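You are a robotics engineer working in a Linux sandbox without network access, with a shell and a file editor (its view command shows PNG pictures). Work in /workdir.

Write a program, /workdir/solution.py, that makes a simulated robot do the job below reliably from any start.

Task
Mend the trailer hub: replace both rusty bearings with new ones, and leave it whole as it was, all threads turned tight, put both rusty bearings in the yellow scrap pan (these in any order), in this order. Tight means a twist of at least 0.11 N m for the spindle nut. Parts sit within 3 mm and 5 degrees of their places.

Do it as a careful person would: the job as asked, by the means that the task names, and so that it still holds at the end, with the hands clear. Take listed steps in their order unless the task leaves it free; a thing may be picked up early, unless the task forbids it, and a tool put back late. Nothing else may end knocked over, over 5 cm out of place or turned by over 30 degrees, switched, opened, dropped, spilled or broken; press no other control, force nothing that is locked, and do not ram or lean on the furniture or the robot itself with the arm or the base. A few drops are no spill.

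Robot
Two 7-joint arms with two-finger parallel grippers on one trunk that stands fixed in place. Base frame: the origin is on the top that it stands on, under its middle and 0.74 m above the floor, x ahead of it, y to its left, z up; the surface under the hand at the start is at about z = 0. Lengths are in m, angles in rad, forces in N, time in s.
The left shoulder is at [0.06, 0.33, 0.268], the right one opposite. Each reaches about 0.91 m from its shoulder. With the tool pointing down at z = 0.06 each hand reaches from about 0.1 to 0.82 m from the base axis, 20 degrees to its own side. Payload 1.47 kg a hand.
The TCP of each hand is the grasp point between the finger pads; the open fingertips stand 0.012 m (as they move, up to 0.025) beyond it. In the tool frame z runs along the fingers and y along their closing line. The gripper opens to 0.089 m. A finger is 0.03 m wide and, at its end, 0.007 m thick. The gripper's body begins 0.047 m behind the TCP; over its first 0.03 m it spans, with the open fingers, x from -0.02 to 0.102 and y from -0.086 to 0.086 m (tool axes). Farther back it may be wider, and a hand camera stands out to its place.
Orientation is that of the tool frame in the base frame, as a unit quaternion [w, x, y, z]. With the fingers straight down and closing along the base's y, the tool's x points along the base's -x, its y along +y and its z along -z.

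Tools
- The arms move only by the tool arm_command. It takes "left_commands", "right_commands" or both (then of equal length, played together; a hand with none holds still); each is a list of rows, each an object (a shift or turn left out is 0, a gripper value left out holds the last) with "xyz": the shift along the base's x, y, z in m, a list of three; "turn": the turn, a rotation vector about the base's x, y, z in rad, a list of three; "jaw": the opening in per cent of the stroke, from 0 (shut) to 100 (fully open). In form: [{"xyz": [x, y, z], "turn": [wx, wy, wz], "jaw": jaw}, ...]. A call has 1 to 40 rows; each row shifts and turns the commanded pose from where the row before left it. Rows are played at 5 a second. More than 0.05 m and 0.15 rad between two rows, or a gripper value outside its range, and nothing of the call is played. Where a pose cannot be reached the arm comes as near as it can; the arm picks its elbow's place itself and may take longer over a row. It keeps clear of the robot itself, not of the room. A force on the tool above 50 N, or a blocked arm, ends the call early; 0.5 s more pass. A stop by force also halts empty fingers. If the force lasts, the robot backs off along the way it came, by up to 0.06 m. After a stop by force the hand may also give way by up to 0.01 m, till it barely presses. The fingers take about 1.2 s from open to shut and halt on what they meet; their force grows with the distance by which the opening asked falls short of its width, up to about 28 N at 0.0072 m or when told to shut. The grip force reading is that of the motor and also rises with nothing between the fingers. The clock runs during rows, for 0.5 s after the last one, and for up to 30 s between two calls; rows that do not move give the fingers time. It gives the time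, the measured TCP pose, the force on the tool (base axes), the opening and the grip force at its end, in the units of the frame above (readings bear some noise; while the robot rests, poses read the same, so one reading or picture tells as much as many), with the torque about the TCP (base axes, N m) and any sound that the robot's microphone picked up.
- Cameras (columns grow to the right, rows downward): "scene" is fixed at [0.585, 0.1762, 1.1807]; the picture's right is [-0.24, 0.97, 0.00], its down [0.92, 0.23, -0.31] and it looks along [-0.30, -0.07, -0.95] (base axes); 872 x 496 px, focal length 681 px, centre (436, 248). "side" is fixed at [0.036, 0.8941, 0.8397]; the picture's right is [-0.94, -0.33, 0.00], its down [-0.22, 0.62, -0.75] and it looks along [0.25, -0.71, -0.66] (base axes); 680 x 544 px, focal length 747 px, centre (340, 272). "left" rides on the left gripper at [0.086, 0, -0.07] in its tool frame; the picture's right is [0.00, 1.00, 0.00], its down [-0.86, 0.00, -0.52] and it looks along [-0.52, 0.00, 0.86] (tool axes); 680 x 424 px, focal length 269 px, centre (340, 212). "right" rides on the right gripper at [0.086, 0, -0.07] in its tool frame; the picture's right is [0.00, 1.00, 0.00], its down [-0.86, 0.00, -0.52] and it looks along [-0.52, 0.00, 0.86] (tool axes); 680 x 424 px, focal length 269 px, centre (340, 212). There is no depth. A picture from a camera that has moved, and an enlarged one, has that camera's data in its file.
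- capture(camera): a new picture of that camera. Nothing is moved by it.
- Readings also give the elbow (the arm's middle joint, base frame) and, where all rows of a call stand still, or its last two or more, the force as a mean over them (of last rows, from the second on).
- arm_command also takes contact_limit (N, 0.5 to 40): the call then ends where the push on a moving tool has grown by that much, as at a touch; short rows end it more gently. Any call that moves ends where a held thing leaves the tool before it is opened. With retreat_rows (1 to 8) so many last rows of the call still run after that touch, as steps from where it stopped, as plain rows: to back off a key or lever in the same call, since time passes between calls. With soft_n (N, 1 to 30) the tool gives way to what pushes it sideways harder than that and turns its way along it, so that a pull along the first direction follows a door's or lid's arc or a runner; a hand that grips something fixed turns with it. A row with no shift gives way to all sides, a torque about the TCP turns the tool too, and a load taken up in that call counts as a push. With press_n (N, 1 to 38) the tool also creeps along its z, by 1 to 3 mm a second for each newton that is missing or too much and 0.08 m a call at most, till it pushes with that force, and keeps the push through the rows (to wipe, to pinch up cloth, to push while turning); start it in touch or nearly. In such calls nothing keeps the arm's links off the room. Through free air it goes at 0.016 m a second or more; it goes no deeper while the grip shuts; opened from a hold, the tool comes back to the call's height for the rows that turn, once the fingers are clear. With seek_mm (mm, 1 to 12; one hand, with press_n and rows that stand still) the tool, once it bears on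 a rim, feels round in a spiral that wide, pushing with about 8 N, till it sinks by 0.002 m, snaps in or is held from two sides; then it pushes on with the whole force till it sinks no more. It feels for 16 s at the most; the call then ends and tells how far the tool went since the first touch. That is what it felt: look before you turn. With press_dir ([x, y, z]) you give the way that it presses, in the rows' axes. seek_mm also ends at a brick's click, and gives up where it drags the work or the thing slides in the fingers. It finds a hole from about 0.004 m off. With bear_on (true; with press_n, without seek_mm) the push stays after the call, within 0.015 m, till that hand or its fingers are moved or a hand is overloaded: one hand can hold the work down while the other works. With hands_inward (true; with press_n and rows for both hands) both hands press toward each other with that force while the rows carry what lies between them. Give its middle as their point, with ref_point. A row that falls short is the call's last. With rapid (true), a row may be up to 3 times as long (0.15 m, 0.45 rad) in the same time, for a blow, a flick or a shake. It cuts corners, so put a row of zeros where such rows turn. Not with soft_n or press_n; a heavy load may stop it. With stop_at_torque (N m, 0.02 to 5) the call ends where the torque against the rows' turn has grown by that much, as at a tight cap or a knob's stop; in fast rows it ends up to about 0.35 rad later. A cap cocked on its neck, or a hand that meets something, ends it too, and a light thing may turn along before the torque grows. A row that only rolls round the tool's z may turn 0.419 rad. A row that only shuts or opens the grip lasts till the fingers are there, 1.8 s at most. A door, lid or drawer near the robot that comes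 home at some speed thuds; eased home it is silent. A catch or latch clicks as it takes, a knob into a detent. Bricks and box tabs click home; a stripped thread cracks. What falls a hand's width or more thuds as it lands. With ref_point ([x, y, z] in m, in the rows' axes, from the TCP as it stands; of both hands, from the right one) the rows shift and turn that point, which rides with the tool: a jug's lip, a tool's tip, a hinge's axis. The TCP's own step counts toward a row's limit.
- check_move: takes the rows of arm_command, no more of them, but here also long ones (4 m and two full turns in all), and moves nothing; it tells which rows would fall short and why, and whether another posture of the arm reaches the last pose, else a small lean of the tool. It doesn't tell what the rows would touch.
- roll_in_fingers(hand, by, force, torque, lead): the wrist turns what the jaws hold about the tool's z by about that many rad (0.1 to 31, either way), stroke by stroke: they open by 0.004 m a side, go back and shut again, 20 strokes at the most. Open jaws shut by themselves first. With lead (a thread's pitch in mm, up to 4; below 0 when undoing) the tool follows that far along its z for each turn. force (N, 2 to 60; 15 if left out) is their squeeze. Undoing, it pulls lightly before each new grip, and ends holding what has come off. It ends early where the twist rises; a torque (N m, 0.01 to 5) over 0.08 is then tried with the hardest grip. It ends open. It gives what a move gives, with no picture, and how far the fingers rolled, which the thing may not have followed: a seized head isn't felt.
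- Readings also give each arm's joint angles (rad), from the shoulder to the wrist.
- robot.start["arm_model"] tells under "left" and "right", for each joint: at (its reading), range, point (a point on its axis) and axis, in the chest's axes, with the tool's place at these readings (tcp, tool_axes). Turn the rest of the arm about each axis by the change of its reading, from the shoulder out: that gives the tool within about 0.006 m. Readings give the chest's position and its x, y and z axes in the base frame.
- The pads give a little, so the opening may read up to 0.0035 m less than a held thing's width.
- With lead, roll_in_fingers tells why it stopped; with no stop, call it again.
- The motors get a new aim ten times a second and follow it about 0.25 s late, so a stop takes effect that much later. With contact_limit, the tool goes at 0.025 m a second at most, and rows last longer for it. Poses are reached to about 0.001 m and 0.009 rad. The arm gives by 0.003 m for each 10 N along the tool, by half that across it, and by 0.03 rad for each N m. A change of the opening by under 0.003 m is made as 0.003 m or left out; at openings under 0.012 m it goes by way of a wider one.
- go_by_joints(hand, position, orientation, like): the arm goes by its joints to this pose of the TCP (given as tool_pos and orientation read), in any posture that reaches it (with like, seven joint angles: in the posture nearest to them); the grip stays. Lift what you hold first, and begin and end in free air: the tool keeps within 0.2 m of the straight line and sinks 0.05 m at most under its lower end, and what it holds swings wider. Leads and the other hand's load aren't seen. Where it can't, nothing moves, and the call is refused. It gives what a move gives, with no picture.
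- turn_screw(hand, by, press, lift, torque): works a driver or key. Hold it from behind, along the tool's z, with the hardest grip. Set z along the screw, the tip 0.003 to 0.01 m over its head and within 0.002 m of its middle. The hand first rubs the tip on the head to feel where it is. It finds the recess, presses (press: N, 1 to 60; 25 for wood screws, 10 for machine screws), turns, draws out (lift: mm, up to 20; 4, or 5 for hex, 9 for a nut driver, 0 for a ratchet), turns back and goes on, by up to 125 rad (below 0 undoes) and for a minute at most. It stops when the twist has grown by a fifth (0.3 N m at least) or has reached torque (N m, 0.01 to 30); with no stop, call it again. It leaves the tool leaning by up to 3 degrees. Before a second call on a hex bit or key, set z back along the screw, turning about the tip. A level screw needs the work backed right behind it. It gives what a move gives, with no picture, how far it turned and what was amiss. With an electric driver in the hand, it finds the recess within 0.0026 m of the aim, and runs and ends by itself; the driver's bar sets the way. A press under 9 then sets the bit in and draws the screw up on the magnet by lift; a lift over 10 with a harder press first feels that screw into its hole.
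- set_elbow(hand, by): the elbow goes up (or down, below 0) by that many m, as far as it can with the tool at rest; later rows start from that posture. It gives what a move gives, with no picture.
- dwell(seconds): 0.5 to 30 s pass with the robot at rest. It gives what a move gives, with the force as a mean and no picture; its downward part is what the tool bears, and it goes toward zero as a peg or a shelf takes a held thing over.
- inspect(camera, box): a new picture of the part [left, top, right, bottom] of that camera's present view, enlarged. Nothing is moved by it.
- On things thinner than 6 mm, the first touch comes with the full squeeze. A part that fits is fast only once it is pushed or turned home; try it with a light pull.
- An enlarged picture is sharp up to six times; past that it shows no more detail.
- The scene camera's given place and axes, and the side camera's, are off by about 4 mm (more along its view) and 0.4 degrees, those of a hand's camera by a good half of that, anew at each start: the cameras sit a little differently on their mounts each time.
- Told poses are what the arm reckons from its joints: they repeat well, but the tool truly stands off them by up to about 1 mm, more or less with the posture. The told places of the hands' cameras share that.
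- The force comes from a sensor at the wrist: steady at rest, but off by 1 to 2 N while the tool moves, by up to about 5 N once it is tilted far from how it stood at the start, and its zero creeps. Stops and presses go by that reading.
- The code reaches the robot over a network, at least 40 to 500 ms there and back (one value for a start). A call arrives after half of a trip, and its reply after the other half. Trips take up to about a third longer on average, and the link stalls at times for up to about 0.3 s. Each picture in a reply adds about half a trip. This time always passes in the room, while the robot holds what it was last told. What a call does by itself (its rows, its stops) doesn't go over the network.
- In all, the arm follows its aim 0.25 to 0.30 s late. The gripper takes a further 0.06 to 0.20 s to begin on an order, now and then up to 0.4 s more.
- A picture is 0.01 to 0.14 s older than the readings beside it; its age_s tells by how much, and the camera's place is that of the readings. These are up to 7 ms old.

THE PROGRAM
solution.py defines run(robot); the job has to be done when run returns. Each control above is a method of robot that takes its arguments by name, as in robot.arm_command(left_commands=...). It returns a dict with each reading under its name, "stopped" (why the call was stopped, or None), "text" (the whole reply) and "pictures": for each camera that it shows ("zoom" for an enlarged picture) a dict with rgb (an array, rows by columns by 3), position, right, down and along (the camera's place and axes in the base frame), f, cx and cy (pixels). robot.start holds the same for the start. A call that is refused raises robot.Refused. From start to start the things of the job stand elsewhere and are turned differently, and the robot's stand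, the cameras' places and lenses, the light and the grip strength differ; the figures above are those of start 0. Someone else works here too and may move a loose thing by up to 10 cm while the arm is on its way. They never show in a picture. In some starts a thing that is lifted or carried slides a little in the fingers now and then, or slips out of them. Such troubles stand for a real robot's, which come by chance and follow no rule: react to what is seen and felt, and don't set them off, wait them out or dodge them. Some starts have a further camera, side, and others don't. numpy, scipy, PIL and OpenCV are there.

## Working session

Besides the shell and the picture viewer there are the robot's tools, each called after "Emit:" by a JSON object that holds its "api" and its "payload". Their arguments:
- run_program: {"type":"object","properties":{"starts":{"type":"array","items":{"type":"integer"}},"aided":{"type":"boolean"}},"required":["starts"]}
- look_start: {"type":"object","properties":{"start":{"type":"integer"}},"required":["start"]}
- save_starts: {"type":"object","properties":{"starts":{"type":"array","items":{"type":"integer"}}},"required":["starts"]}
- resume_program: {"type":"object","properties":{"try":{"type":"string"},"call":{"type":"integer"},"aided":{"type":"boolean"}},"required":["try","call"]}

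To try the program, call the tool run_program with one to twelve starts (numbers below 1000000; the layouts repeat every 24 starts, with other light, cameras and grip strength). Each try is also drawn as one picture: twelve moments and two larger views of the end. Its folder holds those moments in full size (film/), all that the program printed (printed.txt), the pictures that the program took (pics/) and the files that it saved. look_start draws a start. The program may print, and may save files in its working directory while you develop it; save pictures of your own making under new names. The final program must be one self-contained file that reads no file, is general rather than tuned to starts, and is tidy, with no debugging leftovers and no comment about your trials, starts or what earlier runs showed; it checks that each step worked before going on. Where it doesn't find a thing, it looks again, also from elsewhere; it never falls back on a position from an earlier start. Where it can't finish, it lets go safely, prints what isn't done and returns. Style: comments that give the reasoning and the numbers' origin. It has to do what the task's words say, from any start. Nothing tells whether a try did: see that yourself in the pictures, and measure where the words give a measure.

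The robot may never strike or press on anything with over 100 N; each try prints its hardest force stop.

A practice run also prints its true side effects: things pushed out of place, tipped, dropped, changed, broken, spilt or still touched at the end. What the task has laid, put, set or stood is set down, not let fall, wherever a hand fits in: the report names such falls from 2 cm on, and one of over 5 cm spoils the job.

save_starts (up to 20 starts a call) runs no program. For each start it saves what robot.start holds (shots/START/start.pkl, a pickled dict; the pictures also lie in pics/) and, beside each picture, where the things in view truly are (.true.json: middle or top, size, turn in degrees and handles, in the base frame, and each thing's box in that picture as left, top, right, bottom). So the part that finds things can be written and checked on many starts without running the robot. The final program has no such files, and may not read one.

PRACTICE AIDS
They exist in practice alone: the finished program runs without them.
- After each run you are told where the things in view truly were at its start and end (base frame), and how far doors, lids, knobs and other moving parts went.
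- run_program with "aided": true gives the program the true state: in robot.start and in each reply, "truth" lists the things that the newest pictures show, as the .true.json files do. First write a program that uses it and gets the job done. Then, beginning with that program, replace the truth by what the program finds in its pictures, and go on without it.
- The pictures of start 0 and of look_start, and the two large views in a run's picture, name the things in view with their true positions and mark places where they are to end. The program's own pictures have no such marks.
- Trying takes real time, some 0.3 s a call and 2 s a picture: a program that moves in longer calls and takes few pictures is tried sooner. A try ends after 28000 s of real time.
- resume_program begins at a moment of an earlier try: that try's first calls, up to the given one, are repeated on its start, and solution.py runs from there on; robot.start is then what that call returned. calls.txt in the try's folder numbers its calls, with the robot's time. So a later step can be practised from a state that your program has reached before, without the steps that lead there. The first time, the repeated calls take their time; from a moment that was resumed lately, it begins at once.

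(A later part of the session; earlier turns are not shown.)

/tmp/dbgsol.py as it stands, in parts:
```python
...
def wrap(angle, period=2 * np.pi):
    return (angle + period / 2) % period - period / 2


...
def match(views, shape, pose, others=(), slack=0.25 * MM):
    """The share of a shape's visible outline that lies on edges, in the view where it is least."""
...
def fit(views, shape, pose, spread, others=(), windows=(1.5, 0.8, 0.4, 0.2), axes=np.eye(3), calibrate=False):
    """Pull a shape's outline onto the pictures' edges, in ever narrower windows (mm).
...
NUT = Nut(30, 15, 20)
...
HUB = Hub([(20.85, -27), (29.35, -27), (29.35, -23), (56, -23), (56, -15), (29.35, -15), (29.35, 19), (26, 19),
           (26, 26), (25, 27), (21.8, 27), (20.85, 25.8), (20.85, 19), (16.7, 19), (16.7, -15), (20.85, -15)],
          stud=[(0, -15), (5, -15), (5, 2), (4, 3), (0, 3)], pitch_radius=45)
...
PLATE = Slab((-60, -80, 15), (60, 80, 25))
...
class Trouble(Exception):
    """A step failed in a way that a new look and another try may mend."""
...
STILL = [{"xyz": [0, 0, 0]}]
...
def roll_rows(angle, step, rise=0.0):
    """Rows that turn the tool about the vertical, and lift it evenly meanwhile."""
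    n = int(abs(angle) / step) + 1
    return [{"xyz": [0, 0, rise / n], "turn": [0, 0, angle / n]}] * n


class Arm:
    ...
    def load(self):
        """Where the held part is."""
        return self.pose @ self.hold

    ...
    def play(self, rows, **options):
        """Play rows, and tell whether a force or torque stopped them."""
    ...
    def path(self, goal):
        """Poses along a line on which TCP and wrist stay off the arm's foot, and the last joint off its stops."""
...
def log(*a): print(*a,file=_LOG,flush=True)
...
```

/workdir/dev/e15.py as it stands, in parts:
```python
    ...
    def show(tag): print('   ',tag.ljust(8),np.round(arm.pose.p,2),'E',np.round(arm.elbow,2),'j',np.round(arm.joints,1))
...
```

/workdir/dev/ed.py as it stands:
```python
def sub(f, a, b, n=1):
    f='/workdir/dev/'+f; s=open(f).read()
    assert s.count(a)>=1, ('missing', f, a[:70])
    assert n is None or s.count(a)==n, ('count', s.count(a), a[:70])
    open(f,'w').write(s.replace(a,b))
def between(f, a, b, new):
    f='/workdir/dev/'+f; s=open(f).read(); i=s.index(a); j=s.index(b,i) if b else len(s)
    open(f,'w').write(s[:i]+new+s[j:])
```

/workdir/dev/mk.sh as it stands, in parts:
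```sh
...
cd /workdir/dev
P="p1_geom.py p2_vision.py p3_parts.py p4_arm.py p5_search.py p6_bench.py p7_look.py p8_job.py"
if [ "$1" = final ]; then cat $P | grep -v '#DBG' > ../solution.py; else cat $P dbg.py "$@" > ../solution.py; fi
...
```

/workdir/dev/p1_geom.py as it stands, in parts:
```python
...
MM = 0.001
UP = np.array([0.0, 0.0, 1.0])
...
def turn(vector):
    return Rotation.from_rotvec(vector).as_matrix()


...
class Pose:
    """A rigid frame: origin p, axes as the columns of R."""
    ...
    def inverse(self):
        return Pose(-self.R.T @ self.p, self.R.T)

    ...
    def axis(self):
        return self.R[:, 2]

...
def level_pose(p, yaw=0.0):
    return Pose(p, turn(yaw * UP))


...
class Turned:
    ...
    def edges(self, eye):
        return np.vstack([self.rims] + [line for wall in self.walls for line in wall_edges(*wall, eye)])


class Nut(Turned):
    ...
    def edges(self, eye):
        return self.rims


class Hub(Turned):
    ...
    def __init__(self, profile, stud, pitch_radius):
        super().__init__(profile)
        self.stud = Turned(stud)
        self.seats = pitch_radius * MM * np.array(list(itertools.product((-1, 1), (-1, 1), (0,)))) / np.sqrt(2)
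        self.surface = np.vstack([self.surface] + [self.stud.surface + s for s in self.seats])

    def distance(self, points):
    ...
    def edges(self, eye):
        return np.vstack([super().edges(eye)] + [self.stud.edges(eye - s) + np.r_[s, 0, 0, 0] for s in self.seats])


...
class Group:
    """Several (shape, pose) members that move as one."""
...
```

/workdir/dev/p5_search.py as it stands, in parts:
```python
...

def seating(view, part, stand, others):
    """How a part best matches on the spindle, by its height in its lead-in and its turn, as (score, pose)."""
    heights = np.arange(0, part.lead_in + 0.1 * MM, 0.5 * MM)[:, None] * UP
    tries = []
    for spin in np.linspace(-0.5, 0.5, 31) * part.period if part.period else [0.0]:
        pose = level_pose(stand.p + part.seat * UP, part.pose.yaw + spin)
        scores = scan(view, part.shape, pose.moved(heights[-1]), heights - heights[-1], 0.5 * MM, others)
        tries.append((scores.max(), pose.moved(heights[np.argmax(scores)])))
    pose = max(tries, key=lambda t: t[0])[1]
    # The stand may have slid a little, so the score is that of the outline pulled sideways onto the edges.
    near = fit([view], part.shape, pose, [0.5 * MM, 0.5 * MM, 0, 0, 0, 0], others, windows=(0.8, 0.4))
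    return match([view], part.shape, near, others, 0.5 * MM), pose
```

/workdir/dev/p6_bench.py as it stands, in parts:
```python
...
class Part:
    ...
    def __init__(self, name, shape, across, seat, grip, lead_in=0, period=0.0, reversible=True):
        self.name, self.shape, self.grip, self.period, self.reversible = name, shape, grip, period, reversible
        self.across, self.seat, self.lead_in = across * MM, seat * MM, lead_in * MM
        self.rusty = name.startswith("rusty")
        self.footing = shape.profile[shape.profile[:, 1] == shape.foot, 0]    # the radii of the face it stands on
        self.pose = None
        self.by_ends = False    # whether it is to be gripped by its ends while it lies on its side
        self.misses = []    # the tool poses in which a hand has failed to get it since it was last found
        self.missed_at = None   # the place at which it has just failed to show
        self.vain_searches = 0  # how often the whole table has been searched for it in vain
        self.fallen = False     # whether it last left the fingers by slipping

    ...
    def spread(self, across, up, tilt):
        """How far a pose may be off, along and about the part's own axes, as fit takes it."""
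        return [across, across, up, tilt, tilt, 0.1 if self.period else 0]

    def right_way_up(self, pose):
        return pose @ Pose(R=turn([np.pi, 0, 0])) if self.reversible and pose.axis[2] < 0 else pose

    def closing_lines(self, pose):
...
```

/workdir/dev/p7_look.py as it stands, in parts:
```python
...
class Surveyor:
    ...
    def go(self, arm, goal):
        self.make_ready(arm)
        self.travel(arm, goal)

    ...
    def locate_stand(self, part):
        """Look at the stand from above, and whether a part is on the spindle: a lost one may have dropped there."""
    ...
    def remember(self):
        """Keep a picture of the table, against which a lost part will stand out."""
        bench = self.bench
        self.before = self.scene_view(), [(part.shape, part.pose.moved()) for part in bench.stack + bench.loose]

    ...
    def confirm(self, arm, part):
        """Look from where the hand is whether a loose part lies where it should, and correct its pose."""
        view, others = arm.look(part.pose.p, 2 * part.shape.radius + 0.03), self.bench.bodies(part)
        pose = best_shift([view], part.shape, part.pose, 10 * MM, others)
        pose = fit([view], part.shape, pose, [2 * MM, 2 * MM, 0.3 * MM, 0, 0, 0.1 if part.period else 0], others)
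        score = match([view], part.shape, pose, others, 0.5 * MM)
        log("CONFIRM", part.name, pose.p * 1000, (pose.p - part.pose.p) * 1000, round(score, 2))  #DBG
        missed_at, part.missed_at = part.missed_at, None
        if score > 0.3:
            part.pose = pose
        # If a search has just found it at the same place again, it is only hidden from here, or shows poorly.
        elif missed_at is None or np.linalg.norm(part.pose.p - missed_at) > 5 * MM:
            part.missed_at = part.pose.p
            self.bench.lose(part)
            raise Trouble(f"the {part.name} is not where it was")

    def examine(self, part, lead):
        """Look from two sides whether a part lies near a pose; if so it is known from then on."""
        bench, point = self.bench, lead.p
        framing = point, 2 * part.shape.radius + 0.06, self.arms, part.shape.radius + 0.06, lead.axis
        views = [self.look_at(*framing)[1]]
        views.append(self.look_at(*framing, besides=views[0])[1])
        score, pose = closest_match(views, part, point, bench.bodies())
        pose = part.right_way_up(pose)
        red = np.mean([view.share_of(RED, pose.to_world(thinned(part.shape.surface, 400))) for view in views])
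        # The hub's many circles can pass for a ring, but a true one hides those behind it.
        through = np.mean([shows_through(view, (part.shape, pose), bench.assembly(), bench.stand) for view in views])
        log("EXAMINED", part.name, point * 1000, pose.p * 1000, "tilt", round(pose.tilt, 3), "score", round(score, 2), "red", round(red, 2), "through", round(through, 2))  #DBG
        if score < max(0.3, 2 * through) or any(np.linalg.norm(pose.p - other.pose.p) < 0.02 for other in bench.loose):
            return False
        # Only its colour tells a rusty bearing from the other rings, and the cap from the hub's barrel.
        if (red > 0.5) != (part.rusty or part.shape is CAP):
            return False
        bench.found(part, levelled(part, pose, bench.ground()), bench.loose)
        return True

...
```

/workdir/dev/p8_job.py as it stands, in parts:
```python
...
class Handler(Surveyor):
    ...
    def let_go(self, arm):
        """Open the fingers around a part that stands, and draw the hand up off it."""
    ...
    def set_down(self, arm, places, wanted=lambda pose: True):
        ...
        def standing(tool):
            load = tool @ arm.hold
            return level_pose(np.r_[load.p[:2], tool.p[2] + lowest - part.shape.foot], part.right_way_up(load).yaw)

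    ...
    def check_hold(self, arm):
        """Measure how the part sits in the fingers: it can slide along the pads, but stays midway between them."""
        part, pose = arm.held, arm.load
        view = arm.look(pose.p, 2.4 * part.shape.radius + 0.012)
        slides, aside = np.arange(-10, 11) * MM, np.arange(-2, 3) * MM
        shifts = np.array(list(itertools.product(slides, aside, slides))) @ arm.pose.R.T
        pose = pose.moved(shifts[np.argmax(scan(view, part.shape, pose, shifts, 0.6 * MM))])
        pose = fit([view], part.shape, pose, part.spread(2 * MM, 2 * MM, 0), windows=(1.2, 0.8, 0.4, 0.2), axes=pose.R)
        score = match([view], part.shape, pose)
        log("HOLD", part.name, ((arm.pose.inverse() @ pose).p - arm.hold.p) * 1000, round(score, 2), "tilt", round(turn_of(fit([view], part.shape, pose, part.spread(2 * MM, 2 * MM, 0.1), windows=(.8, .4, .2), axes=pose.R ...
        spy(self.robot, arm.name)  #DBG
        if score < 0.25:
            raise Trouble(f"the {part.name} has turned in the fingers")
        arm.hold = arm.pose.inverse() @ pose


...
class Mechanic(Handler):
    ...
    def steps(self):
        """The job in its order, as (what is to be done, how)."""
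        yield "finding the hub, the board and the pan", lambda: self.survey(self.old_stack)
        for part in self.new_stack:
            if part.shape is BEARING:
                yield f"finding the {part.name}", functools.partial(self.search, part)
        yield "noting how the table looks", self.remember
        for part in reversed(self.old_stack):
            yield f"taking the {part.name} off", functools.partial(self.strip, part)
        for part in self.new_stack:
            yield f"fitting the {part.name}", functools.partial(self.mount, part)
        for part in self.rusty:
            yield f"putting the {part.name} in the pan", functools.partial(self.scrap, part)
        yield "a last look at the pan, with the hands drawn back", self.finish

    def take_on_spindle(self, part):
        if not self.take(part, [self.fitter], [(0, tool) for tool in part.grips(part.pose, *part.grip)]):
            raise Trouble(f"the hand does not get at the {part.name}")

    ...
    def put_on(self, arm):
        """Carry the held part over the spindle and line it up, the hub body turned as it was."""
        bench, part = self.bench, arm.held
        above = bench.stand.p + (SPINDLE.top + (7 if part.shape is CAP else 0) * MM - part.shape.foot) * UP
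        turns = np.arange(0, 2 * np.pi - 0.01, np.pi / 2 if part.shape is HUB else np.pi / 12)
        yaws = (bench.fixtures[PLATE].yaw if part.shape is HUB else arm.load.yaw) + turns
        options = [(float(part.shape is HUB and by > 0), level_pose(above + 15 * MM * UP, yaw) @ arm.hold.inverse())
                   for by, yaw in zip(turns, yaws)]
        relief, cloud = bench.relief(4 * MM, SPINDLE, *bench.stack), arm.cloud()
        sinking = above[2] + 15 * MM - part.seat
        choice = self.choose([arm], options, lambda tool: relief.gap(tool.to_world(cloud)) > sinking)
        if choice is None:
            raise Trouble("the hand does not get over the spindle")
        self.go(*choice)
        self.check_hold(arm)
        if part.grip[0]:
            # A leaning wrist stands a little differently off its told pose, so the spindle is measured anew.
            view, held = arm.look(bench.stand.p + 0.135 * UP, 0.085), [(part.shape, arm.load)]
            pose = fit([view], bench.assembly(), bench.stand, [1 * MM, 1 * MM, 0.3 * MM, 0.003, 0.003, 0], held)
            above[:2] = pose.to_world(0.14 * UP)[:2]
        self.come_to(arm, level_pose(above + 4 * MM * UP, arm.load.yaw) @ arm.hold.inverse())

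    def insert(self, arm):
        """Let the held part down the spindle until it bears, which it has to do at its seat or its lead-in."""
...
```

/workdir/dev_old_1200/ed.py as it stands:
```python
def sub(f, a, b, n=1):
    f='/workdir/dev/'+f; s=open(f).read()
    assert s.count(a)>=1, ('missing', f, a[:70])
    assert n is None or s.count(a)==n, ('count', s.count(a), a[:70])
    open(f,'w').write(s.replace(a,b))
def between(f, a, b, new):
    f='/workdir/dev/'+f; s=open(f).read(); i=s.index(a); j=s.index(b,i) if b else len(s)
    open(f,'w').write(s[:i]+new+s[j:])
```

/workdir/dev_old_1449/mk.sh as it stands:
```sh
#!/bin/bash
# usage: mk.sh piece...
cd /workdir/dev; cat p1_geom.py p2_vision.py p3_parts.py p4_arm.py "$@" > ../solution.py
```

```bash
cd /workdir; cp -r dev dev_old_1630; python3 - <<'E'
import sys; sys.path.insert(0,'/workdir/dev')
from ed import *
sub('p1_geom.py','''        self.surface = np.vstack([self.surface] + [self.stud.surface + s for s in self.seats])
''','''        self.studs = Group([(self.stud, Pose(seat)) for seat in self.seats])
        self.surface = np.vstack([self.surface, self.studs.surface])
''')
sub('p1_geom.py','''        return np.vstack([super().edges(eye)] + [self.stud.edges(eye - s) + np.r_[s, 0, 0, 0] for s in self.seats])
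''','''        return np.vstack([super().edges(eye), self.studs.edges(eye)])
''')
sub('p5_search.py','''def seating(view, part, stand, others):
    """How a part best matches on the spindle, by its height in its lead-in and its turn, as (score, pose)."""
    heights = np.arange(0, part.lead_in + 0.1 * MM, 0.5 * MM)[:, None] * UP
    tries = []
    for spin in np.linspace(-0.5, 0.5, 31) * part.period if part.period else [0.0]:
''','''def by_studs(view, pose, others=()):
    """The hub body's pose, turned to where its studs show. In its whole outline its circles outweigh them."""
    poses = [Pose(pose.p, pose.R @ turn(spin * UP)) for spin in np.radians(np.arange(-45, 45, 1.5))]
    scores = [match([view], HUB.studs, turned, [(HUB, turned), *others], 0.6 * MM) for turned in poses]
    return poses[np.argmax(scores)] if max(scores) > 0.25 else pose


def seating(view, part, stand, others):
    """How a part best matches on the spindle, by its height in its lead-in and its turn, as (score, pose)."""
    heights = np.arange(0, part.lead_in + 0.1 * MM, 0.5 * MM)[:, None] * UP
    tries = []
    for spin in np.linspace(-0.5, 0.5, 31) * part.period if part.shape is NUT else [0.0]:
''')
sub('p5_search.py','''    pose = max(tries, key=lambda t: t[0])[1]
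    # The stand may''','''    pose = max(tries, key=lambda t: t[0])[1]
    if part.shape is HUB:
        pose = by_studs(view, pose, others)
    # The stand may''')
sub('p6_bench.py','''        self.pose = None
        self.by_ends''','''        self.pose = None
        self.first_yaw = None   # how it was turned on the spindle before the work
        self.by_ends''')
sub('p6_bench.py','''    def right_way_up(self, pose):
        return pose @ Pose(R=turn([np.pi, 0, 0])) if self.reversible and pose.axis[2] < 0 else pose
''','''    def likeliest(self, pose):
        """Of the poses that look like this one, that which is right way up and turned least from the last known."""
        if self.reversible and pose.axis[2] < 0:
            pose = pose @ Pose(R=turn([np.pi, 0, 0]))
        if self.period:
            pose = pose @ Pose(R=turn(self.period * round((self.pose.yaw - pose.yaw) / self.period) * UP))
        return pose
''')
sub('p7_look.py','pose = part.right_way_up(pose)','pose = part.likeliest(pose)')
sub('p8_job.py','part.right_way_up(load).yaw)','part.likeliest(load).yaw)')
sub('p7_look.py','''        """Keep a picture of the table, against which a lost part will stand out."""
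        bench = self.bench
''','''        """Note how the hub's parts are turned, and keep a picture of the table, against which a lost one stands out."""
        bench = self.bench
        self.locate_stand(bench.stack[-1])
        for part in bench.stack:
            part.first_yaw = part.pose.yaw
''')
sub('p8_job.py','''        pose = fit([view], part.shape, pose, part.spread(2 * MM, 2 * MM, 0), windows=(1.2, 0.8, 0.4, 0.2), axes=pose.R)
        score =''','''        pose = fit([view], part.shape, pose, part.spread(2 * MM, 2 * MM, 0), windows=(1.2, 0.8, 0.4, 0.2), axes=pose.R)
        if part.shape is HUB:
            pose = by_studs(view, pose)
        score =''')
sub('p8_job.py','yaws = (bench.fixtures[PLATE].yaw if part.shape is HUB else arm.load.yaw) + turns','yaws = (part.first_yaw if part.shape is HUB else arm.load.yaw) + turns')
sub('p8_job.py','''        self.go(*choice)
        self.check_hold(arm)
''','''        self.go(*choice)
        yaw = arm.load.yaw
        self.check_hold(arm)
''')
sub('p8_job.py','level_pose(above + 4 * MM * UP, arm.load.yaw) @ arm.hold.inverse())','level_pose(above + 4 * MM * UP, yaw) @ arm.hold.inverse())')
E
grep -n "right_way_up" dev/*.py; sed -n '/    def mount/,/    def scrap/p' dev/p8_job.py
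```

```text
    def mount(self, part):
        """See to it that a part is on its seat, screwed or pressed home if it needs that, and look at it there."""
        bench, arm = self.bench, self.fitter
        self.locate_stand(part)
        self.round_up()
        if part not in bench.stack:
            self.fetch(part)
            arm.snapped = False
            self.put_on(arm)
            self.insert(arm)
        elif part.shape is NUT:
            self.take_on_spindle(part)
        if part.shape is NUT:
            self.screw_on(arm)
        if arm.held:
            arm.ease(arm.zero + 1.5 * UP)
            self.let_go(arm)
        if part.shape is CAP:
            self.press_cap(arm, part)
        self.locate_stand(part)
        if part not in bench.stack or part.pose.p[2] > part.seat + 1.6 * MM:
            raise Trouble(f"the {part.name} does not show on its seat")

    def scrap(self, part):
```

```bash
cd /workdir; python3 - <<'E'
import sys; sys.path.insert(0,'/workdir/dev')
from ed import *
sub('p5_search.py','''def by_studs(view, pose, others=()):
    """The hub body's pose, turned to where its studs show. In its whole outline its circles outweigh them."""
''','''def by_studs(view, part, pose, others=()):
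    """A part's pose, turned to where its studs show if it has any. In the whole outline the circles outweigh them."""
    if part.shape is not HUB:
        return pose
''')
sub('p5_search.py','''    pose = max(tries, key=lambda t: t[0])[1]
    if part.shape is HUB:
        pose = by_studs(view, pose, others)
''','''    pose = by_studs(view, part, max(tries, key=lambda t: t[0])[1], others)
''')
sub('p8_job.py','''        if part.shape is HUB:
            pose = by_studs(view, pose)
''','''        pose = by_studs(view, part, pose)
''')
sub('p7_look.py','''0, 0, 0.1 if part.period else 0], others)
''','''0, 0, 0.1 if part.period else 0], others)
        pose = by_studs(view, part, pose, others)
''')
sub('p8_job.py','''    def mount(self, part):''','''    def turn_back(self, arm, hub):
        """Turn the hub body on the spindle until its studs stand within 3 degrees of where they stood; 5 are asked."""
        for _ in range(3):
            off = wrap(hub.first_yaw - hub.pose.yaw, hub.period)
            log("HUB OFF", np.degrees(off))  #DBG
            if abs(off) < np.radians(3):
                return
            self.take_on_spindle(hub)
            arm.play(roll_rows(off, 0.05) + STILL, stop_at_torque=0.2)
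            hub.pose = level_pose(hub.pose.p, arm.load.yaw)
            self.let_go(arm)
            self.locate_stand(self.bench.stack[-1])
        raise Trouble("the hub body does not turn back")

    def mount(self, part):''')
sub('p8_job.py','''            yield f"fitting the {part.name}", functools.partial(self.mount, part)
''','''            yield f"fitting the {part.name}", functools.partial(self.mount, part)
''')
E
grep -n "def steps" -A16 dev/p8_job.py
```

```text
239:    def steps(self):
240-        """The job in its order, as (what is to be done, how)."""
241-        yield "finding the hub, the board and the pan", lambda: self.survey(self.old_stack)
242-        for part in self.new_stack:
243-            if part.shape is BEARING:
244-                yield f"finding the {part.name}", functools.partial(self.search, part)
245-        yield "noting how the table looks", self.remember
246-        for part in reversed(self.old_stack):
247-            yield f"taking the {part.name} off", functools.partial(self.strip, part)
248-        for part in self.new_stack:
249-            yield f"fitting the {part.name}", functools.partial(self.mount, part)
250-        for part in self.rusty:
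251-            yield f"putting the {part.name} in the pan", functools.partial(self.scrap, part)
252-        yield "a last look at the pan, with the hands drawn back", self.finish
253-
254-    def take_on_spindle(self, part):
255-        if not self.take(part, [self.fitter], [(0, tool) for tool in part.grips(part.pose, *part.grip)]):
```

```bash
cd /workdir/dev; ls; wc -l p*.py; cat mk.sh; grep -n "turn_back\|first_yaw\|by_studs\|likeliest" p*.py
```

```text
bundle.py
dbg.py
drop.py
drop2.py
drop3.py
e1.py
e10.py
e11.py
e12.py
e13.py
e14.py
e15.py
e16.py
e2.py
e3.py
e4.py
e5.py
e6.py
e7.py
e8.py
e9.py
ed.py
lib0.py
mk.sh
mont.py
p1_geom.py
p2_vision.py
p3_parts.py
p4_arm.py
p5_search.py
p6_bench.py
p7_look.py
p8_job.py
pics_at.sh
pp.sh
replay.py
side.py
t1.py
t10.py
t11.py
t12.py
t2.py
t3.py
t4.py
t5.py
t6.py
t7.py
t8.py
t9.py
tools.py
tr.sh
   250 p1_geom.py
   312 p2_vision.py
    32 p3_parts.py
   259 p4_arm.py
   182 p5_search.py
   203 p6_bench.py
   370 p7_look.py
   598 p8_job.py
  2206 total
#!/bin/bash
# usage: mk.sh [final] [extra pieces]
cd /workdir/dev
P="p1_geom.py p2_vision.py p3_parts.py p4_arm.py p5_search.py p6_bench.py p7_look.py p8_job.py"
if [ "$1" = final ]; then cat $P | grep -v '#DBG' > ../solution.py; else cat $P dbg.py "$@" > ../solution.py; fi
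cd /tmp && python3 -m pyflakes /workdir/solution.py 2>/dev/null; python3 -c "import ast;ast.parse(open('/workdir/solution.py').read())"; wc -l /workdir/solution.py
p5_search.py:162:def by_studs(view, part, pose, others=()):
p5_search.py:179:    pose = by_studs(view, part, max(tries, key=lambda t: t[0])[1], others)
p6_bench.py:25:        self.first_yaw = None   # how it was turned on the spindle before the work
p6_bench.py:49:    def likeliest(self, pose):
p7_look.py:262:            part.first_yaw = part.pose.yaw
p7_look.py:284:        pose = by_studs(view, part, pose, others)
p7_look.py:303:        pose = part.likeliest(pose)
p7_look.py:317:        """Poses in which a part may lie, the likeliest first.
p8_job.py:132:            return level_pose(np.r_[load.p[:2], tool.p[2] + lowest - part.shape.foot], part.likeliest(load).yaw)
p8_job.py:215:        pose = by_studs(view, part, pose)
p8_job.py:435:        yaws = (part.first_yaw if part.shape is HUB else arm.load.yaw) + turns
p8_job.py:469:    def turn_back(self, arm, hub):
p8_job.py:472:            off = wrap(hub.first_yaw - hub.pose.yaw, hub.period)
```

```bash
cd /workdir/dev; cat p8_job.py
```

```text
# ---------------------------------------------------------------- handling parts

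class Handler(Surveyor):
    """Picks parts up and puts them down."""

    def any_grips(self, part):
        """Options for gripping a loose part: best a deep grip from which it can be stood upright on the table."""
        options = []
        corners = np.array([(x, 0, tip_reach(part.width)) for x in (-15 * MM, 15 * MM)])
        outline = thinned(part.shape.surface, 600)
        for lean, along, back in itertools.product((0, -0.6, -0.4, 0.4, 0.6, 0.78), (0, -6, 6, -11, 11, -20, 20),
                                                   (12, 9, 6, 3, 1.3, -3, -8)):
            for tool in part.grips(part.pose, lean, along, back):
                hold = tool.inverse() @ part.pose
                if part.bite(hold) > 3.5 * MM:
                    final_lean, tilt = part.uprighting(hold)
                    up = tool_axes(0, final_lean)[2]
                    drop = max((hold.to_world(outline) @ up).min() - (corners @ up).min() + 1 * MM, 0)
                    options.append((3 * tilt + 0.08 * (12 - back) + 0.04 * abs(along) + 300 * drop, tool))
        return options

    def room_test(self, part, margin=4 * MM):
        """A test of whether the hand has room to come in around a part, with a margin beside and up to 1 mm under it.

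        The wrist joint stands out towards the trunk, so it can meet the stand but not the leaflet.
        """
        bench = self.bench
        own = [SPINDLE, *bench.stack] if part in bench.stack else []   # the grips on the spindle fit by design
        around, near = bench.relief(margin, part, *own), bench.relief(margin, part, LEAFLET, *own)
        clouds = [(around, hand_points(part.width)), (near, WRIST)]
        clouds += [(around, hand_points(part.opening) - back * UP) for back in (0, 0.012, 0.03)]
        return lambda tool: all(relief.gap(tool.to_world(cloud)) > min(margin, 1 * MM) for relief, cloud in clouds)

    def hovering(self, tool, part):
        """A pose drawn back until the hand is 8 mm above a part: along the fingers, or along the spindle."""
        top, way = part.pose.to_world(part.shape.surface)[:, 2].max(), UP if part in self.bench.stack else tool.axis
        return tool.moved(way / way[2] * (top + 8 * MM - tool.to_world(hand_points(part.opening))[:, 2].min()))

    def slides_over(self, tool, part):
        """Whether the hand comes in around a part and shuts with nothing but its pads touching it."""
        def gap(width, places):
            return part.shape.distance(part.pose.to_local(hand_points(width) @ tool.R.T + places[:, None])).min()

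        way = np.linspace(tool.p, self.hovering(tool, part).p, 8)
        return gap(part.width + 5 * MM, way[:1]) > 0 and gap(part.opening, way) > 1 * MM

    def take(self, part, arms, options, margin=4 * MM):
        """Grip a part in the best of the ways given, and tell by which arm; None if there is no room or reach."""
        def failed(tool):
            return sum(np.linalg.norm(tool.p - miss.p) / 0.02 + np.linalg.norm(tool.R[:, 1] - miss.R[:, 1]) < 0.6
                       for miss in part.misses)

        has_room = self.room_test(part, margin)
        choice = self.choose(arms, [(cost + 2 * failed(tool), tool) for cost, tool in options],
                             lambda tool: has_room(tool) and self.slides_over(tool, part))
        if choice is None:
            return None
        arm, tool = choice
        hold = tool.inverse() @ part.pose
        part.misses.append(tool)
        self.go(arm, self.hovering(tool, part).raised(15 * MM))
        arm.set_jaws(part.opening)
        if part in self.bench.loose:
            self.confirm(arm, part)
            tool = part.pose @ hold.inverse()
        self.come_to(arm, self.hovering(tool, part))
        if arm.shift(tool.p - arm.pose.p, 3 * MM, contact_limit=6) or np.linalg.norm(tool.p - arm.pose.p) > 4 * MM:
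            arm.shift(self.hovering(tool, part).p - arm.pose.p, 5 * MM)
            raise Trouble(f"the fingers do not get down beside the {part.name}")
        self.shut_on(arm, part)
        if part in self.bench.loose:
            self.bench.forget(part)
        return arm

    def pick_up(self, part, margins):
        """Grip a loose part as it lies, with either hand, and with the widest of some margins (mm) that allows it.

        A grip on its ends is the last resort: it gets a part out of a tight spot, but can't stand it up.
        """
        for part.by_ends in (False, True) if on_side(part.pose) else (False,):
            options = self.any_grips(part)
            for margin in margins:
                arm = self.take(part, self.arms, options, margin * MM)
                if arm:
                    return arm
        return None

    def come_to(self, arm, goal):
        """The last few centimetres to a pose, guarded."""
        if arm.play(rows_through([arm.pose, goal], 5 * MM) + STILL, contact_limit=8):
            raise Trouble(f"the {arm.name} hand met something")
        arm.settle(goal)

    def shut_on(self, arm, part):
        """Shut the fingers, and let the hand follow if the part is not quite between them."""
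        arm.zero = arm.rest()
        arm.set_jaws(0)
        arm.rest()
        # The pads give by up to 3.5 mm, and the nut is 4.6 mm wider over its corners.
        if not -4.5 * MM < arm.width - part.width < 5 * MM:
            arm.set_jaws(part.opening)
            raise Trouble(f"the fingers did not shut on the {part.name}")
        arm.ease(arm.zero, (1, 1, 0))
        arm.held, arm.hold = part, arm.pose.inverse() @ part.pose
        arm.hold.p[1] = 0

    def let_go(self, arm):
        """Open the fingers around a part that stands, and draw the hand up off it."""
        part, arm.held = arm.held, None
        part.fallen = False
        arm.set_jaws(part.opening)
        rise = self.hovering(arm.pose, part).p[2] + 15 * MM - arm.pose.p[2]
        if arm.shift(rise * UP, 5 * MM, contact_limit=8):
            raise Trouble(f"the fingers catch on the {part.name}")

    def set_down(self, arm, places, wanted=lambda pose: True):
        """Stand the held part on the best of some places (cost, point) by touch, and see that it stays there."""
        part = arm.held
        lean, tilt = part.uprighting(arm.hold)
        lowest = (arm.cloud() @ tool_axes(0, lean)[2]).min()
        options = []
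        for (cost, point), yaw in itertools.product(places, heading(arm.pose) + np.arange(12) * np.pi / 6):
            R = tool_axes(yaw, lean)
            tool = Pose(np.r_[(point - R @ arm.hold.p)[:2], point[2] - lowest], R)
            way = np.linalg.norm(tool.p - arm.pose.p) + 0.1 * abs(wrap(yaw - heading(arm.pose)))
            options.append((cost + way, tool))

        def standing(tool):
            load = tool @ arm.hold
            return level_pose(np.r_[load.p[:2], tool.p[2] + lowest - part.shape.foot], part.likeliest(load).yaw)

        has_room = self.room_test(part)
        choice = self.choose([arm], options, lambda tool: has_room(tool.raised(1.1 * MM)) and wanted(standing(tool)))
        if choice is None:
            raise Trouble(f"there is no room to put the {part.name} down")
        tool = choice[1]
        self.bench.shunned.append((standing(tool).p, 0.02))    # if this goes wrong, something unknown may lie there
        self.go(arm, tool.raised(15 * MM))
        zero = arm.rest()
        # A part that comes down on its edge turns in the fingers, and so lets them sink farther.
        if not arm.sink(tool.p[2] - 10 * MM - tilt * part.shape.radius, zero) or arm.pose.p[2] > tool.p[2] + 12 * MM:
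            raise Trouble(f"the {part.name} does not come to stand where it should")
        arm.ease(zero + 1.5 * UP)
        standing_pose = standing(Pose(np.r_[arm.pose.p[:2], tool.p[2]], arm.pose.R))
        self.bench.found(part, standing_pose if tilt < 0.1 else arm.load, self.bench.loose)
        self.let_go(arm)
        if tilt < 0.1:
            self.confirm(arm, part)
        else:
            self.search(part)
        self.bench.shunned.pop()

    def next_taker(self, part):
        """Which arm will take a loose part next, and in which style."""
        return (self.nearest_arm(self.bench.fixtures[PAN].p), (0, 0, 6)) if part.rusty else (self.fitter, part.grip)

    def parking_places(self, part):
        """Places as (cost, point), best where the next taker reaches them easily.

        The hub body needs much room, so its place is kept free while it is still on the spindle.
        """
        taker = self.next_taker(part)[0]
        reserved = [(point, HUB.radius) for hub in self.bench.stack if hub.shape is HUB and hub is not part
                    for _, point in self.parking_places(hub)[:1]]
        places = [(cost + taker.strain(Pose(point, tool_axes(taker.unwound(point))))
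                   + np.linalg.norm(point - self.bench.stand.p), point)
                  for cost, point in self.bench.parking_places(part, reserved)]
        return sorted(places, key=lambda place: place[0])

    def lay_aside(self, arm):
        """Park the held part where its next taker gets at it."""
        part = arm.held
        (taker, style), has_room = self.next_taker(part), self.room_test(part)
        self.set_down(arm, self.parking_places(part), lambda pose: any(
            taker.strain(tool) < 2 and has_room(tool) for tool in part.grips(pose, *style)))

    def make_room(self, part):
        """Move the nearest part that a hand gets at away from one that no hand gets at."""
        def distance(other):
            return np.linalg.norm((other.pose.p - part.pose.p)[:2]) - other.shape.radius

        for other in sorted(self.bench.loose, key=distance):
            helper = other is not part and distance(other) < 0.09 and self.pick_up(other, (4, 2))
            if helper:
                self.bench.shunned.append((part.pose.p, 0.07))
                self.lay_aside(helper)
                return
        self.bench.lose(part)    # so that it is measured anew
        raise Trouble(f"no hand gets at the {part.name}")

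    def fetch(self, part):
        """Get a loose part into its next taker's hand; one that lies askew or out of reach is first parked anew."""
        arm, style = self.next_taker(part)
        for _ in range(5):
            easy = [(0, tool) for tool in part.grips(part.pose, *style) if arm.strain(tool) < 2.5]
            if part.pose.tilt < 0.01 and self.take(part, [arm], easy):
                return
            helper = self.pick_up(part, (4, 2, 0))
            if helper:
                self.lay_aside(helper)
            else:
                self.make_room(part)
        raise Trouble(f"the {part.name} does not come to lie flat")

    def check_hold(self, arm):
        """Measure how the part sits in the fingers: it can slide along the pads, but stays midway between them."""
        part, pose = arm.held, arm.load
        view = arm.look(pose.p, 2.4 * part.shape.radius + 0.012)
        slides, aside = np.arange(-10, 11) * MM, np.arange(-2, 3) * MM
        shifts = np.array(list(itertools.product(slides, aside, slides))) @ arm.pose.R.T
        pose = pose.moved(shifts[np.argmax(scan(view, part.shape, pose, shifts, 0.6 * MM))])
        pose = fit([view], part.shape, pose, part.spread(2 * MM, 2 * MM, 0), windows=(1.2, 0.8, 0.4, 0.2), axes=pose.R)
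        pose = by_studs(view, part, pose)
        score = match([view], part.shape, pose)
        log("HOLD", part.name, ((arm.pose.inverse() @ pose).p - arm.hold.p) * 1000, round(score, 2), "tilt", round(turn_of(fit([view], part.shape, pose, part.spread(2 * MM, 2 * MM, 0.1), windows=(.8, .4, .2), axes=pose.R).R @ pose.R.T) @ arm.pose.R[:, 1], 3), "at", pose.p * 1000)  #DBG
        spy(self.robot, arm.name)  #DBG
        if score < 0.25:
            raise Trouble(f"the {part.name} has turned in the fingers")
        arm.hold = arm.pose.inverse() @ pose


# ---------------------------------------------------------------- the job

PITCH = 2 * MM / (2 * np.pi)    # the nut's travel per radian
TRIES = 8                       # for each step of the job


class Mechanic(Handler):
    """Strips the hub, builds it up with the new bearings, and scraps the old ones."""

    def __init__(self, robot):
        super().__init__(robot)
        self.old_stack = hub_parts("rusty")
        self.new_stack = [new if new.shape is BEARING else old for old, new in zip(self.old_stack, hub_parts("new"))]
        self.rusty = [part for part in self.old_stack if part.rusty]

    def steps(self):
        """The job in its order, as (what is to be done, how)."""
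        yield "finding the hub, the board and the pan", lambda: self.survey(self.old_stack)
        for part in self.new_stack:
            if part.shape is BEARING:
                yield f"finding the {part.name}", functools.partial(self.search, part)
        yield "noting how the table looks", self.remember
        for part in reversed(self.old_stack):
            yield f"taking the {part.name} off", functools.partial(self.strip, part)
        for part in self.new_stack:
            yield f"fitting the {part.name}", functools.partial(self.mount, part)
        for part in self.rusty:
            yield f"putting the {part.name} in the pan", functools.partial(self.scrap, part)
        yield "a last look at the pan, with the hands drawn back", self.finish

    def take_on_spindle(self, part):
        if not self.take(part, [self.fitter], [(0, tool) for tool in part.grips(part.pose, *part.grip)]):
            raise Trouble(f"the hand does not get at the {part.name}")

    def tidy_up(self):
        """Park what has fallen onto the stand or lies askew, as far as a hand gets at it for now.

        Once the hub is built up again, its flange leaves less room for that.
        """
        for part in list(self.bench.loose):
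            helper = (self.bench.on_stand(part) or part.fallen and part.pose.tilt > 0.01) and self.pick_up(part, (4, 2))
            if helper:
                self.lay_aside(helper)

    def strip(self, part):
        """See to it that a part is off the spindle and parked."""
        bench = self.bench
        if part not in bench.loose:
            self.locate_stand(part)
        self.round_up()
        if part in bench.stack:
            self.take_off(self.fitter, part)
        self.tidy_up()

    def take_off(self, arm, part):
        self.take_on_spindle(part)
        if part.shape is CAP:
            self.pull_cap(arm)
        if part.shape is NUT:
            self.unscrew(arm)
        self.lift_off(arm)
        if part.shape is CAP:
            # The told poses err by up to 1 mm as the wrist rolls, and so does the calibration. What the fingers
            # hold is truly midway between them, which sets the camera right along their closing line.
            self.check_hold(arm)
            arm.mount.error[0] -= arm.hold.p[1]
            arm.hold.p[1] = 0
        self.lay_aside(arm)

    def lift_off(self, arm):
        """Draw the held part straight up off the spindle, giving way sideways where it rubs."""
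        part, start = arm.held, arm.pose.p[2]
        for _ in range(5):
            # The limit leaves room for the heaviest part's weight, the hub body's 4 N.
            if not arm.shift((SPINDLE.top + 8 * MM - part.shape.foot - arm.load.p[2]) * UP, 4 * MM, contact_limit=10):
                self.bench.forget(part)
                return
            arm.rest()
            arm.ease(arm.zero, (1, 1, 0))
        arm.sink(start, arm.zero)
        raise Trouble(f"the {part.name} sticks on the spindle")

    def pull_cap(self, arm):
        """Pull in short steps, so that the force grows by some 4 N at a time, until the cap gives."""
        start = arm.pose.p[2]
        for _ in range(16):
            pull = (arm.zero - arm.probe(-1.5 * MM))[2]
            log("PULL", round(pull, 1), round((arm.pose.p[2] - start) * 1000, 1))  #DBG
            if pull < 3 and arm.pose.p[2] - start > 4 * MM:
                return
            if pull > 44:
                break
        raise Trouble("the dust cap does not come off")

    def regrip_nut(self, arm, nut, winding, firmly):
        """Take the nut's flats anew with the last joint near an angle, firmly or with 1.5 mm of play like a spanner.

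        A firm grip that is 1 mm off the axis drags the stand as it turns, so the free run is made with play.
        """
        def line_up():
            tool = min(nut.grips(nut.pose, *nut.grip), key=lambda tool: abs(arm.winding(tool) - winding))
            arm.play(roll_rows(arm.winding(tool) - arm.winding(arm.pose), 0.35) + STILL)
            arm.settle(tool)

        arm.held = None
        arm.set_jaws(nut.opening)
        line_up()
        if firmly:
            self.measure_stand(arm.look(nut.pose.p, 0.07))
            line_up()
            self.shut_on(arm, nut)
        else:
            arm.set_jaws(nut.width + 1.5 * MM)

    def turn_nut(self, arm, nut, angle, step, limit):
        """Turn the nut, above 0 to undo it, following its thread; tell whether a torque over the limit stopped it."""
        before = arm.winding(arm.pose)
        stopped = arm.play(roll_rows(angle, step, PITCH * angle) + STILL * 3, stop_at_torque=limit)
        turned = arm.winding(arm.pose) - before
        if arm.held:
            arm.ease(arm.zero, (1, 1, 0))
        else:
            turned -= np.clip(turned, -0.17, 0.17)   # the play lets the nut lag by some 10 degrees
        height = np.clip(nut.pose.p[2] + PITCH * turned, nut.seat, nut.seat + nut.lead_in)
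        nut.pose = level_pose(np.r_[nut.pose.p[:2], height], nut.pose.yaw + turned)
        log("TURNED", round(turned, 2), round(height * 1000, 1), stopped, arm.force - arm.zero, arm.torque[2])  #DBG
        return stopped

    def on_thread(self, arm):
        """Try the firmly held nut with a light pull: 3 mm make some 6 N on its thread, and else lift it."""
        pull = (arm.zero - arm.probe(-3 * MM))[2]
        log("ON THREAD?", pull)  #DBG
        if pull > 2.5:
            arm.ease(arm.zero)
        return pull > 2.5

    def unscrew(self, arm):
        """Break the held nut loose and run it up, until a light pull lifts it."""
        nut = arm.held
        if nut.pose.p[2] < nut.seat + 2 * MM and self.turn_nut(arm, nut, np.pi / 3, 0.1, 1.0):
            raise Trouble("the spindle nut does not break loose")
        # The thread is four turns long, which makes nine strokes.
        for _ in range(16):
            if nut.pose.p[2] > nut.seat + nut.lead_in - 0.3 * MM:
                if not arm.held:
                    self.regrip_nut(arm, nut, 0.0, firmly=True)
                if not self.on_thread(arm):
                    return
            self.regrip_nut(arm, nut, -np.pi / 2, firmly=False)
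            self.turn_nut(arm, nut, np.pi, 0.25, 0.3)
        raise Trouble("the spindle nut does not come off its thread")

    def start_thread(self, arm, nut):
        """Turn the nut by a third of a turn, gripped firmly and lightly pressed, until it holds against a pull."""
        for _ in range(5):
            for _ in range(2):
                self.turn_nut(arm, nut, -np.pi / 3, 0.1, 0.12)
            arm.ease(arm.zero)
            if self.on_thread(arm):
                return
            arm.sink(arm.pose.p[2] - 8 * MM, arm.zero)
            self.regrip_nut(arm, nut, np.pi / 3, firmly=True)
            arm.probe(1.5 * MM)
        raise Trouble("the spindle nut does not take its thread")

    def screw_on(self, arm):
        """Run the nut down with play, and turn it home slowly with a firm grip."""
        nut, firmly = arm.held, False
        if nut.pose.p[2] > nut.seat + nut.lead_in - 2 * MM:
            self.start_thread(arm, nut)
        for _ in range(30):
            self.regrip_nut(arm, nut, np.pi / 6 if firmly else np.pi / 2, firmly)
            if not firmly:
                firmly = self.turn_nut(arm, nut, -np.pi, 0.15, 0.08) or nut.pose.p[2] < nut.seat + 0.1 * MM
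            elif self.turn_nut(arm, nut, -np.pi / 3, 0.025, 0.12) and self.tighten(arm, nut):
                return
            else:
                firmly = nut.pose.p[2] < nut.seat + 1.2 * MM
        raise Trouble("the spindle nut does not come tight")

    def tighten(self, arm, nut):
        """Creep up to a twist of 0.2 N m, read at rest: safely over the 0.11 asked, and about what the nut had."""
        for _ in range(12):
            arm.play(roll_rows(-0.015, 0.02) + STILL * 3)
            log("TIGHTEN", arm.torque[2], arm.force - arm.zero, round(heading(arm.pose), 3))  #DBG
            if arm.torque[2] > 0.2:
                return True
        return False

    def press_cap(self, arm, cap):
        """Press the cap home with the shut fingertips, 5 N at a time, until it snaps. In a grip it slides at 15 N."""
        touch = cap.pose.p + (CAP.top + tip_reach(0)) * UP
        self.go(arm, Pose(touch + 15 * MM * UP, tool_axes(arm.unwound(touch))))
        arm.set_jaws(0)
        zero = arm.rest()
        arm.sink(touch[2] - 6 * MM, zero)
        for _ in range(20):
            log("PRESS", arm.force - zero, round((arm.pose.p[2] - tip_reach(0) - CAP.top - cap.seat) * 1000, 1), arm.snapped)  #DBG
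            if arm.snapped or arm.force[2] - zero[2] > 44:    # at 50 N the robot stops
                break
            arm.play([{"xyz": [*((arm.force - zero) * arm.GIVE)[:2], -1.5 * MM]}] + STILL * 3)
        arm.shift(30 * MM * UP)
        arm.set_jaws(cap.opening)
        if not arm.snapped:
            raise Trouble("the dust cap does not snap home")

    def put_on(self, arm):
        """Carry the held part over the spindle and line it up, the hub body turned as it was."""
        bench, part = self.bench, arm.held
        above = bench.stand.p + (SPINDLE.top + (7 if part.shape is CAP else 0) * MM - part.shape.foot) * UP
        turns = np.arange(0, 2 * np.pi - 0.01, np.pi / 2 if part.shape is HUB else np.pi / 12)
        yaws = (part.first_yaw if part.shape is HUB else arm.load.yaw) + turns
        options = [(float(part.shape is HUB and by > 0), level_pose(above + 15 * MM * UP, yaw) @ arm.hold.inverse())
                   for by, yaw in zip(turns, yaws)]
        relief, cloud = bench.relief(4 * MM, SPINDLE, *bench.stack), arm.cloud()
        sinking = above[2] + 15 * MM - part.seat
        choice = self.choose([arm], options, lambda tool: relief.gap(tool.to_world(cloud)) > sinking)
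        if choice is None:
            raise Trouble("the hand does not get over the spindle")
        self.go(*choice)
        yaw = arm.load.yaw
        self.check_hold(arm)
        if part.grip[0]:
            # A leaning wrist stands a little differently off its told pose, so the spindle is measured anew.
            view, held = arm.look(bench.stand.p + 0.135 * UP, 0.085), [(part.shape, arm.load)]
            pose = fit([view], bench.assembly(), bench.stand, [1 * MM, 1 * MM, 0.3 * MM, 0.003, 0.003, 0], held)
            above[:2] = pose.to_world(0.14 * UP)[:2]
        self.come_to(arm, level_pose(above + 4 * MM * UP, yaw) @ arm.hold.inverse())

    def insert(self, arm):
        """Let the held part down the spindle until it bears, which it has to do at its seat or its lead-in."""
        bench, part = self.bench, arm.held
        height, arm.zero = part.seat + part.lead_in, arm.rest()
        floor = arm.pose.p[2] - arm.load.p[2] + height - 4 * MM
        bears = arm.sink(floor, arm.zero)
        if bears and arm.load.p[2] > height + 1.5 * MM:
            # A bearing has to draw the hub onto the axis, which takes a firmer push; the grip holds some 15 N.
            log("FIRMER", part.name, round((arm.load.p[2] - part.seat) * 1000, 1))  #DBG
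            bears = arm.sink(floor, arm.zero, 8)
        log("SANK", part.name, bears, round((arm.load.p[2] - part.seat) * 1000, 1))  #DBG
        if not bears or arm.load.p[2] > height + 1.5 * MM:
            self.lift_off(arm)
            raise Trouble(f"the {part.name} does not go down to its seat")
        bench.found(part, level_pose(bench.stand.p + height * UP, arm.load.yaw), bench.stack)

    def turn_back(self, arm, hub):
        """Turn the hub body on the spindle until its studs stand within 3 degrees of where they stood; 5 are asked."""
        for _ in range(3):
            off = wrap(hub.first_yaw - hub.pose.yaw, hub.period)
            log("HUB OFF", np.degrees(off))  #DBG
            if abs(off) < np.radians(3):
                return
            self.take_on_spindle(hub)
            arm.play(roll_rows(off, 0.05) + STILL, stop_at_torque=0.2)
            hub.pose = level_pose(hub.pose.p, arm.load.yaw)
            self.let_go(arm)
            self.locate_stand(self.bench.stack[-1])
        raise Trouble("the hub body does not turn back")

    def mount(self, part):
        """See to it that a part is on its seat, screwed or pressed home if it needs that, and look at it there."""
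        bench, arm = self.bench, self.fitter
        self.locate_stand(part)
        self.round_up()
        if part not in bench.stack:
            self.fetch(part)
            arm.snapped = False
            self.put_on(arm)
            self.insert(arm)
        elif part.shape is NUT:
            self.take_on_spindle(part)
        if part.shape is NUT:
            self.screw_on(arm)
        if arm.held:
            arm.ease(arm.zero + 1.5 * UP)
            self.let_go(arm)
        if part.shape is CAP:
            self.press_cap(arm, part)
        self.locate_stand(part)
        if part not in bench.stack or part.pose.p[2] > part.seat + 1.6 * MM:
            raise Trouble(f"the {part.name} does not show on its seat")

    def scrap(self, part):
        """See to it that a rusty bearing has been set down in the pan."""
        bench, arm = self.bench, self.next_taker(part)[0]
        self.round_up()
        if not self.sees_pan(arm):
            self.find_fixtures(PAN)
            if not self.sees_pan(arm):
                raise Trouble("the pan is not where it seemed to be")
        if bench.in_pan(part):
            # One that has fallen in is taken out to be set down properly, unless it lies in too tight a corner.
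            helper = part.fallen and self.pick_up(part, (4, 2))
            if not helper:
                self.look_at(part.pose.p, 0.1, [arm])
                self.confirm(arm, part)
                return
            self.lay_aside(helper)
        self.fetch(part)
        if not self.sees_pan(arm):
            raise Trouble("the pan has been moved")
        self.set_down(arm, bench.pan_places())

    def finish(self):
        """Look that both rusty bearings still lie in the pan, and draw the hands back."""
        self.review()
        for part in self.rusty:
            if not self.bench.in_pan(part):
                self.scrap(part)
        self.park(*self.arms)

    def recover(self, trouble):
        """Bring both hands to rest, open and empty, with whatever they held put down, and see what has moved."""
        bench = self.bench
        for arm in self.arms:
            part = arm.held
            if part is None:
                continue
            if isinstance(trouble, Slipped):
                part.pose, part.fallen, arm.held = arm.load, True, None
                bench.lose(part)
                arm.set_jaws(part.opening)
                spy(self.robot, "scene")  #DBG
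            elif part in bench.stack:
                self.let_go(arm)
            else:
                self.lay_aside(arm)
                self.search(part)
        self.review()

    def withdraw(self):
        """Leave off safely: park what a hand holds, or else lower it where it is, and draw the hands back."""
        with contextlib.suppress(Trouble, Stuck, self.robot.Refused):
            self.recover(None)
        for arm in self.arms:
            with contextlib.suppress(Trouble, self.robot.Refused):
                if arm.held:
                    arm.sink(0.0, arm.rest())
                    self.let_go(arm)
            arm.held = None
            with contextlib.suppress(Trouble, self.robot.Refused):
                self.park(arm)

    def attempt(self, step):
        """Run a step, each of which starts from whatever state it finds, until it works; the last trouble is raised."""
        trouble = None
        for _ in range(TRIES):
            try:
                if trouble:
                    self.recover(trouble)
                step()
                return
            except (Trouble, self.robot.Refused) as caught:
                trouble = caught
                print(f"Trouble: {trouble}.")
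                log("TROUBLE", trouble)  #DBG
                spy(self.robot, "scene")  #DBG
        raise Stuck(trouble)


def run(robot):
    """Do the job step by step; where a step can't be done, leave off safely and tell what is left."""
    mechanic = Mechanic(robot)
    steps = list(mechanic.steps())
    for index, (name, step) in enumerate(steps):
        try:
            log("STEP", name)  #DBG
            mechanic.attempt(step)
            spy(robot, "scene")  #DBG
        except Stuck as reason:
            mechanic.withdraw()
            print(f"Giving up: {reason}.")
            print("Not done:", "; ".join(name for name, _ in steps[index:]))
            return
    print("The hub is mended and both rusty bearings are in the pan.")
```

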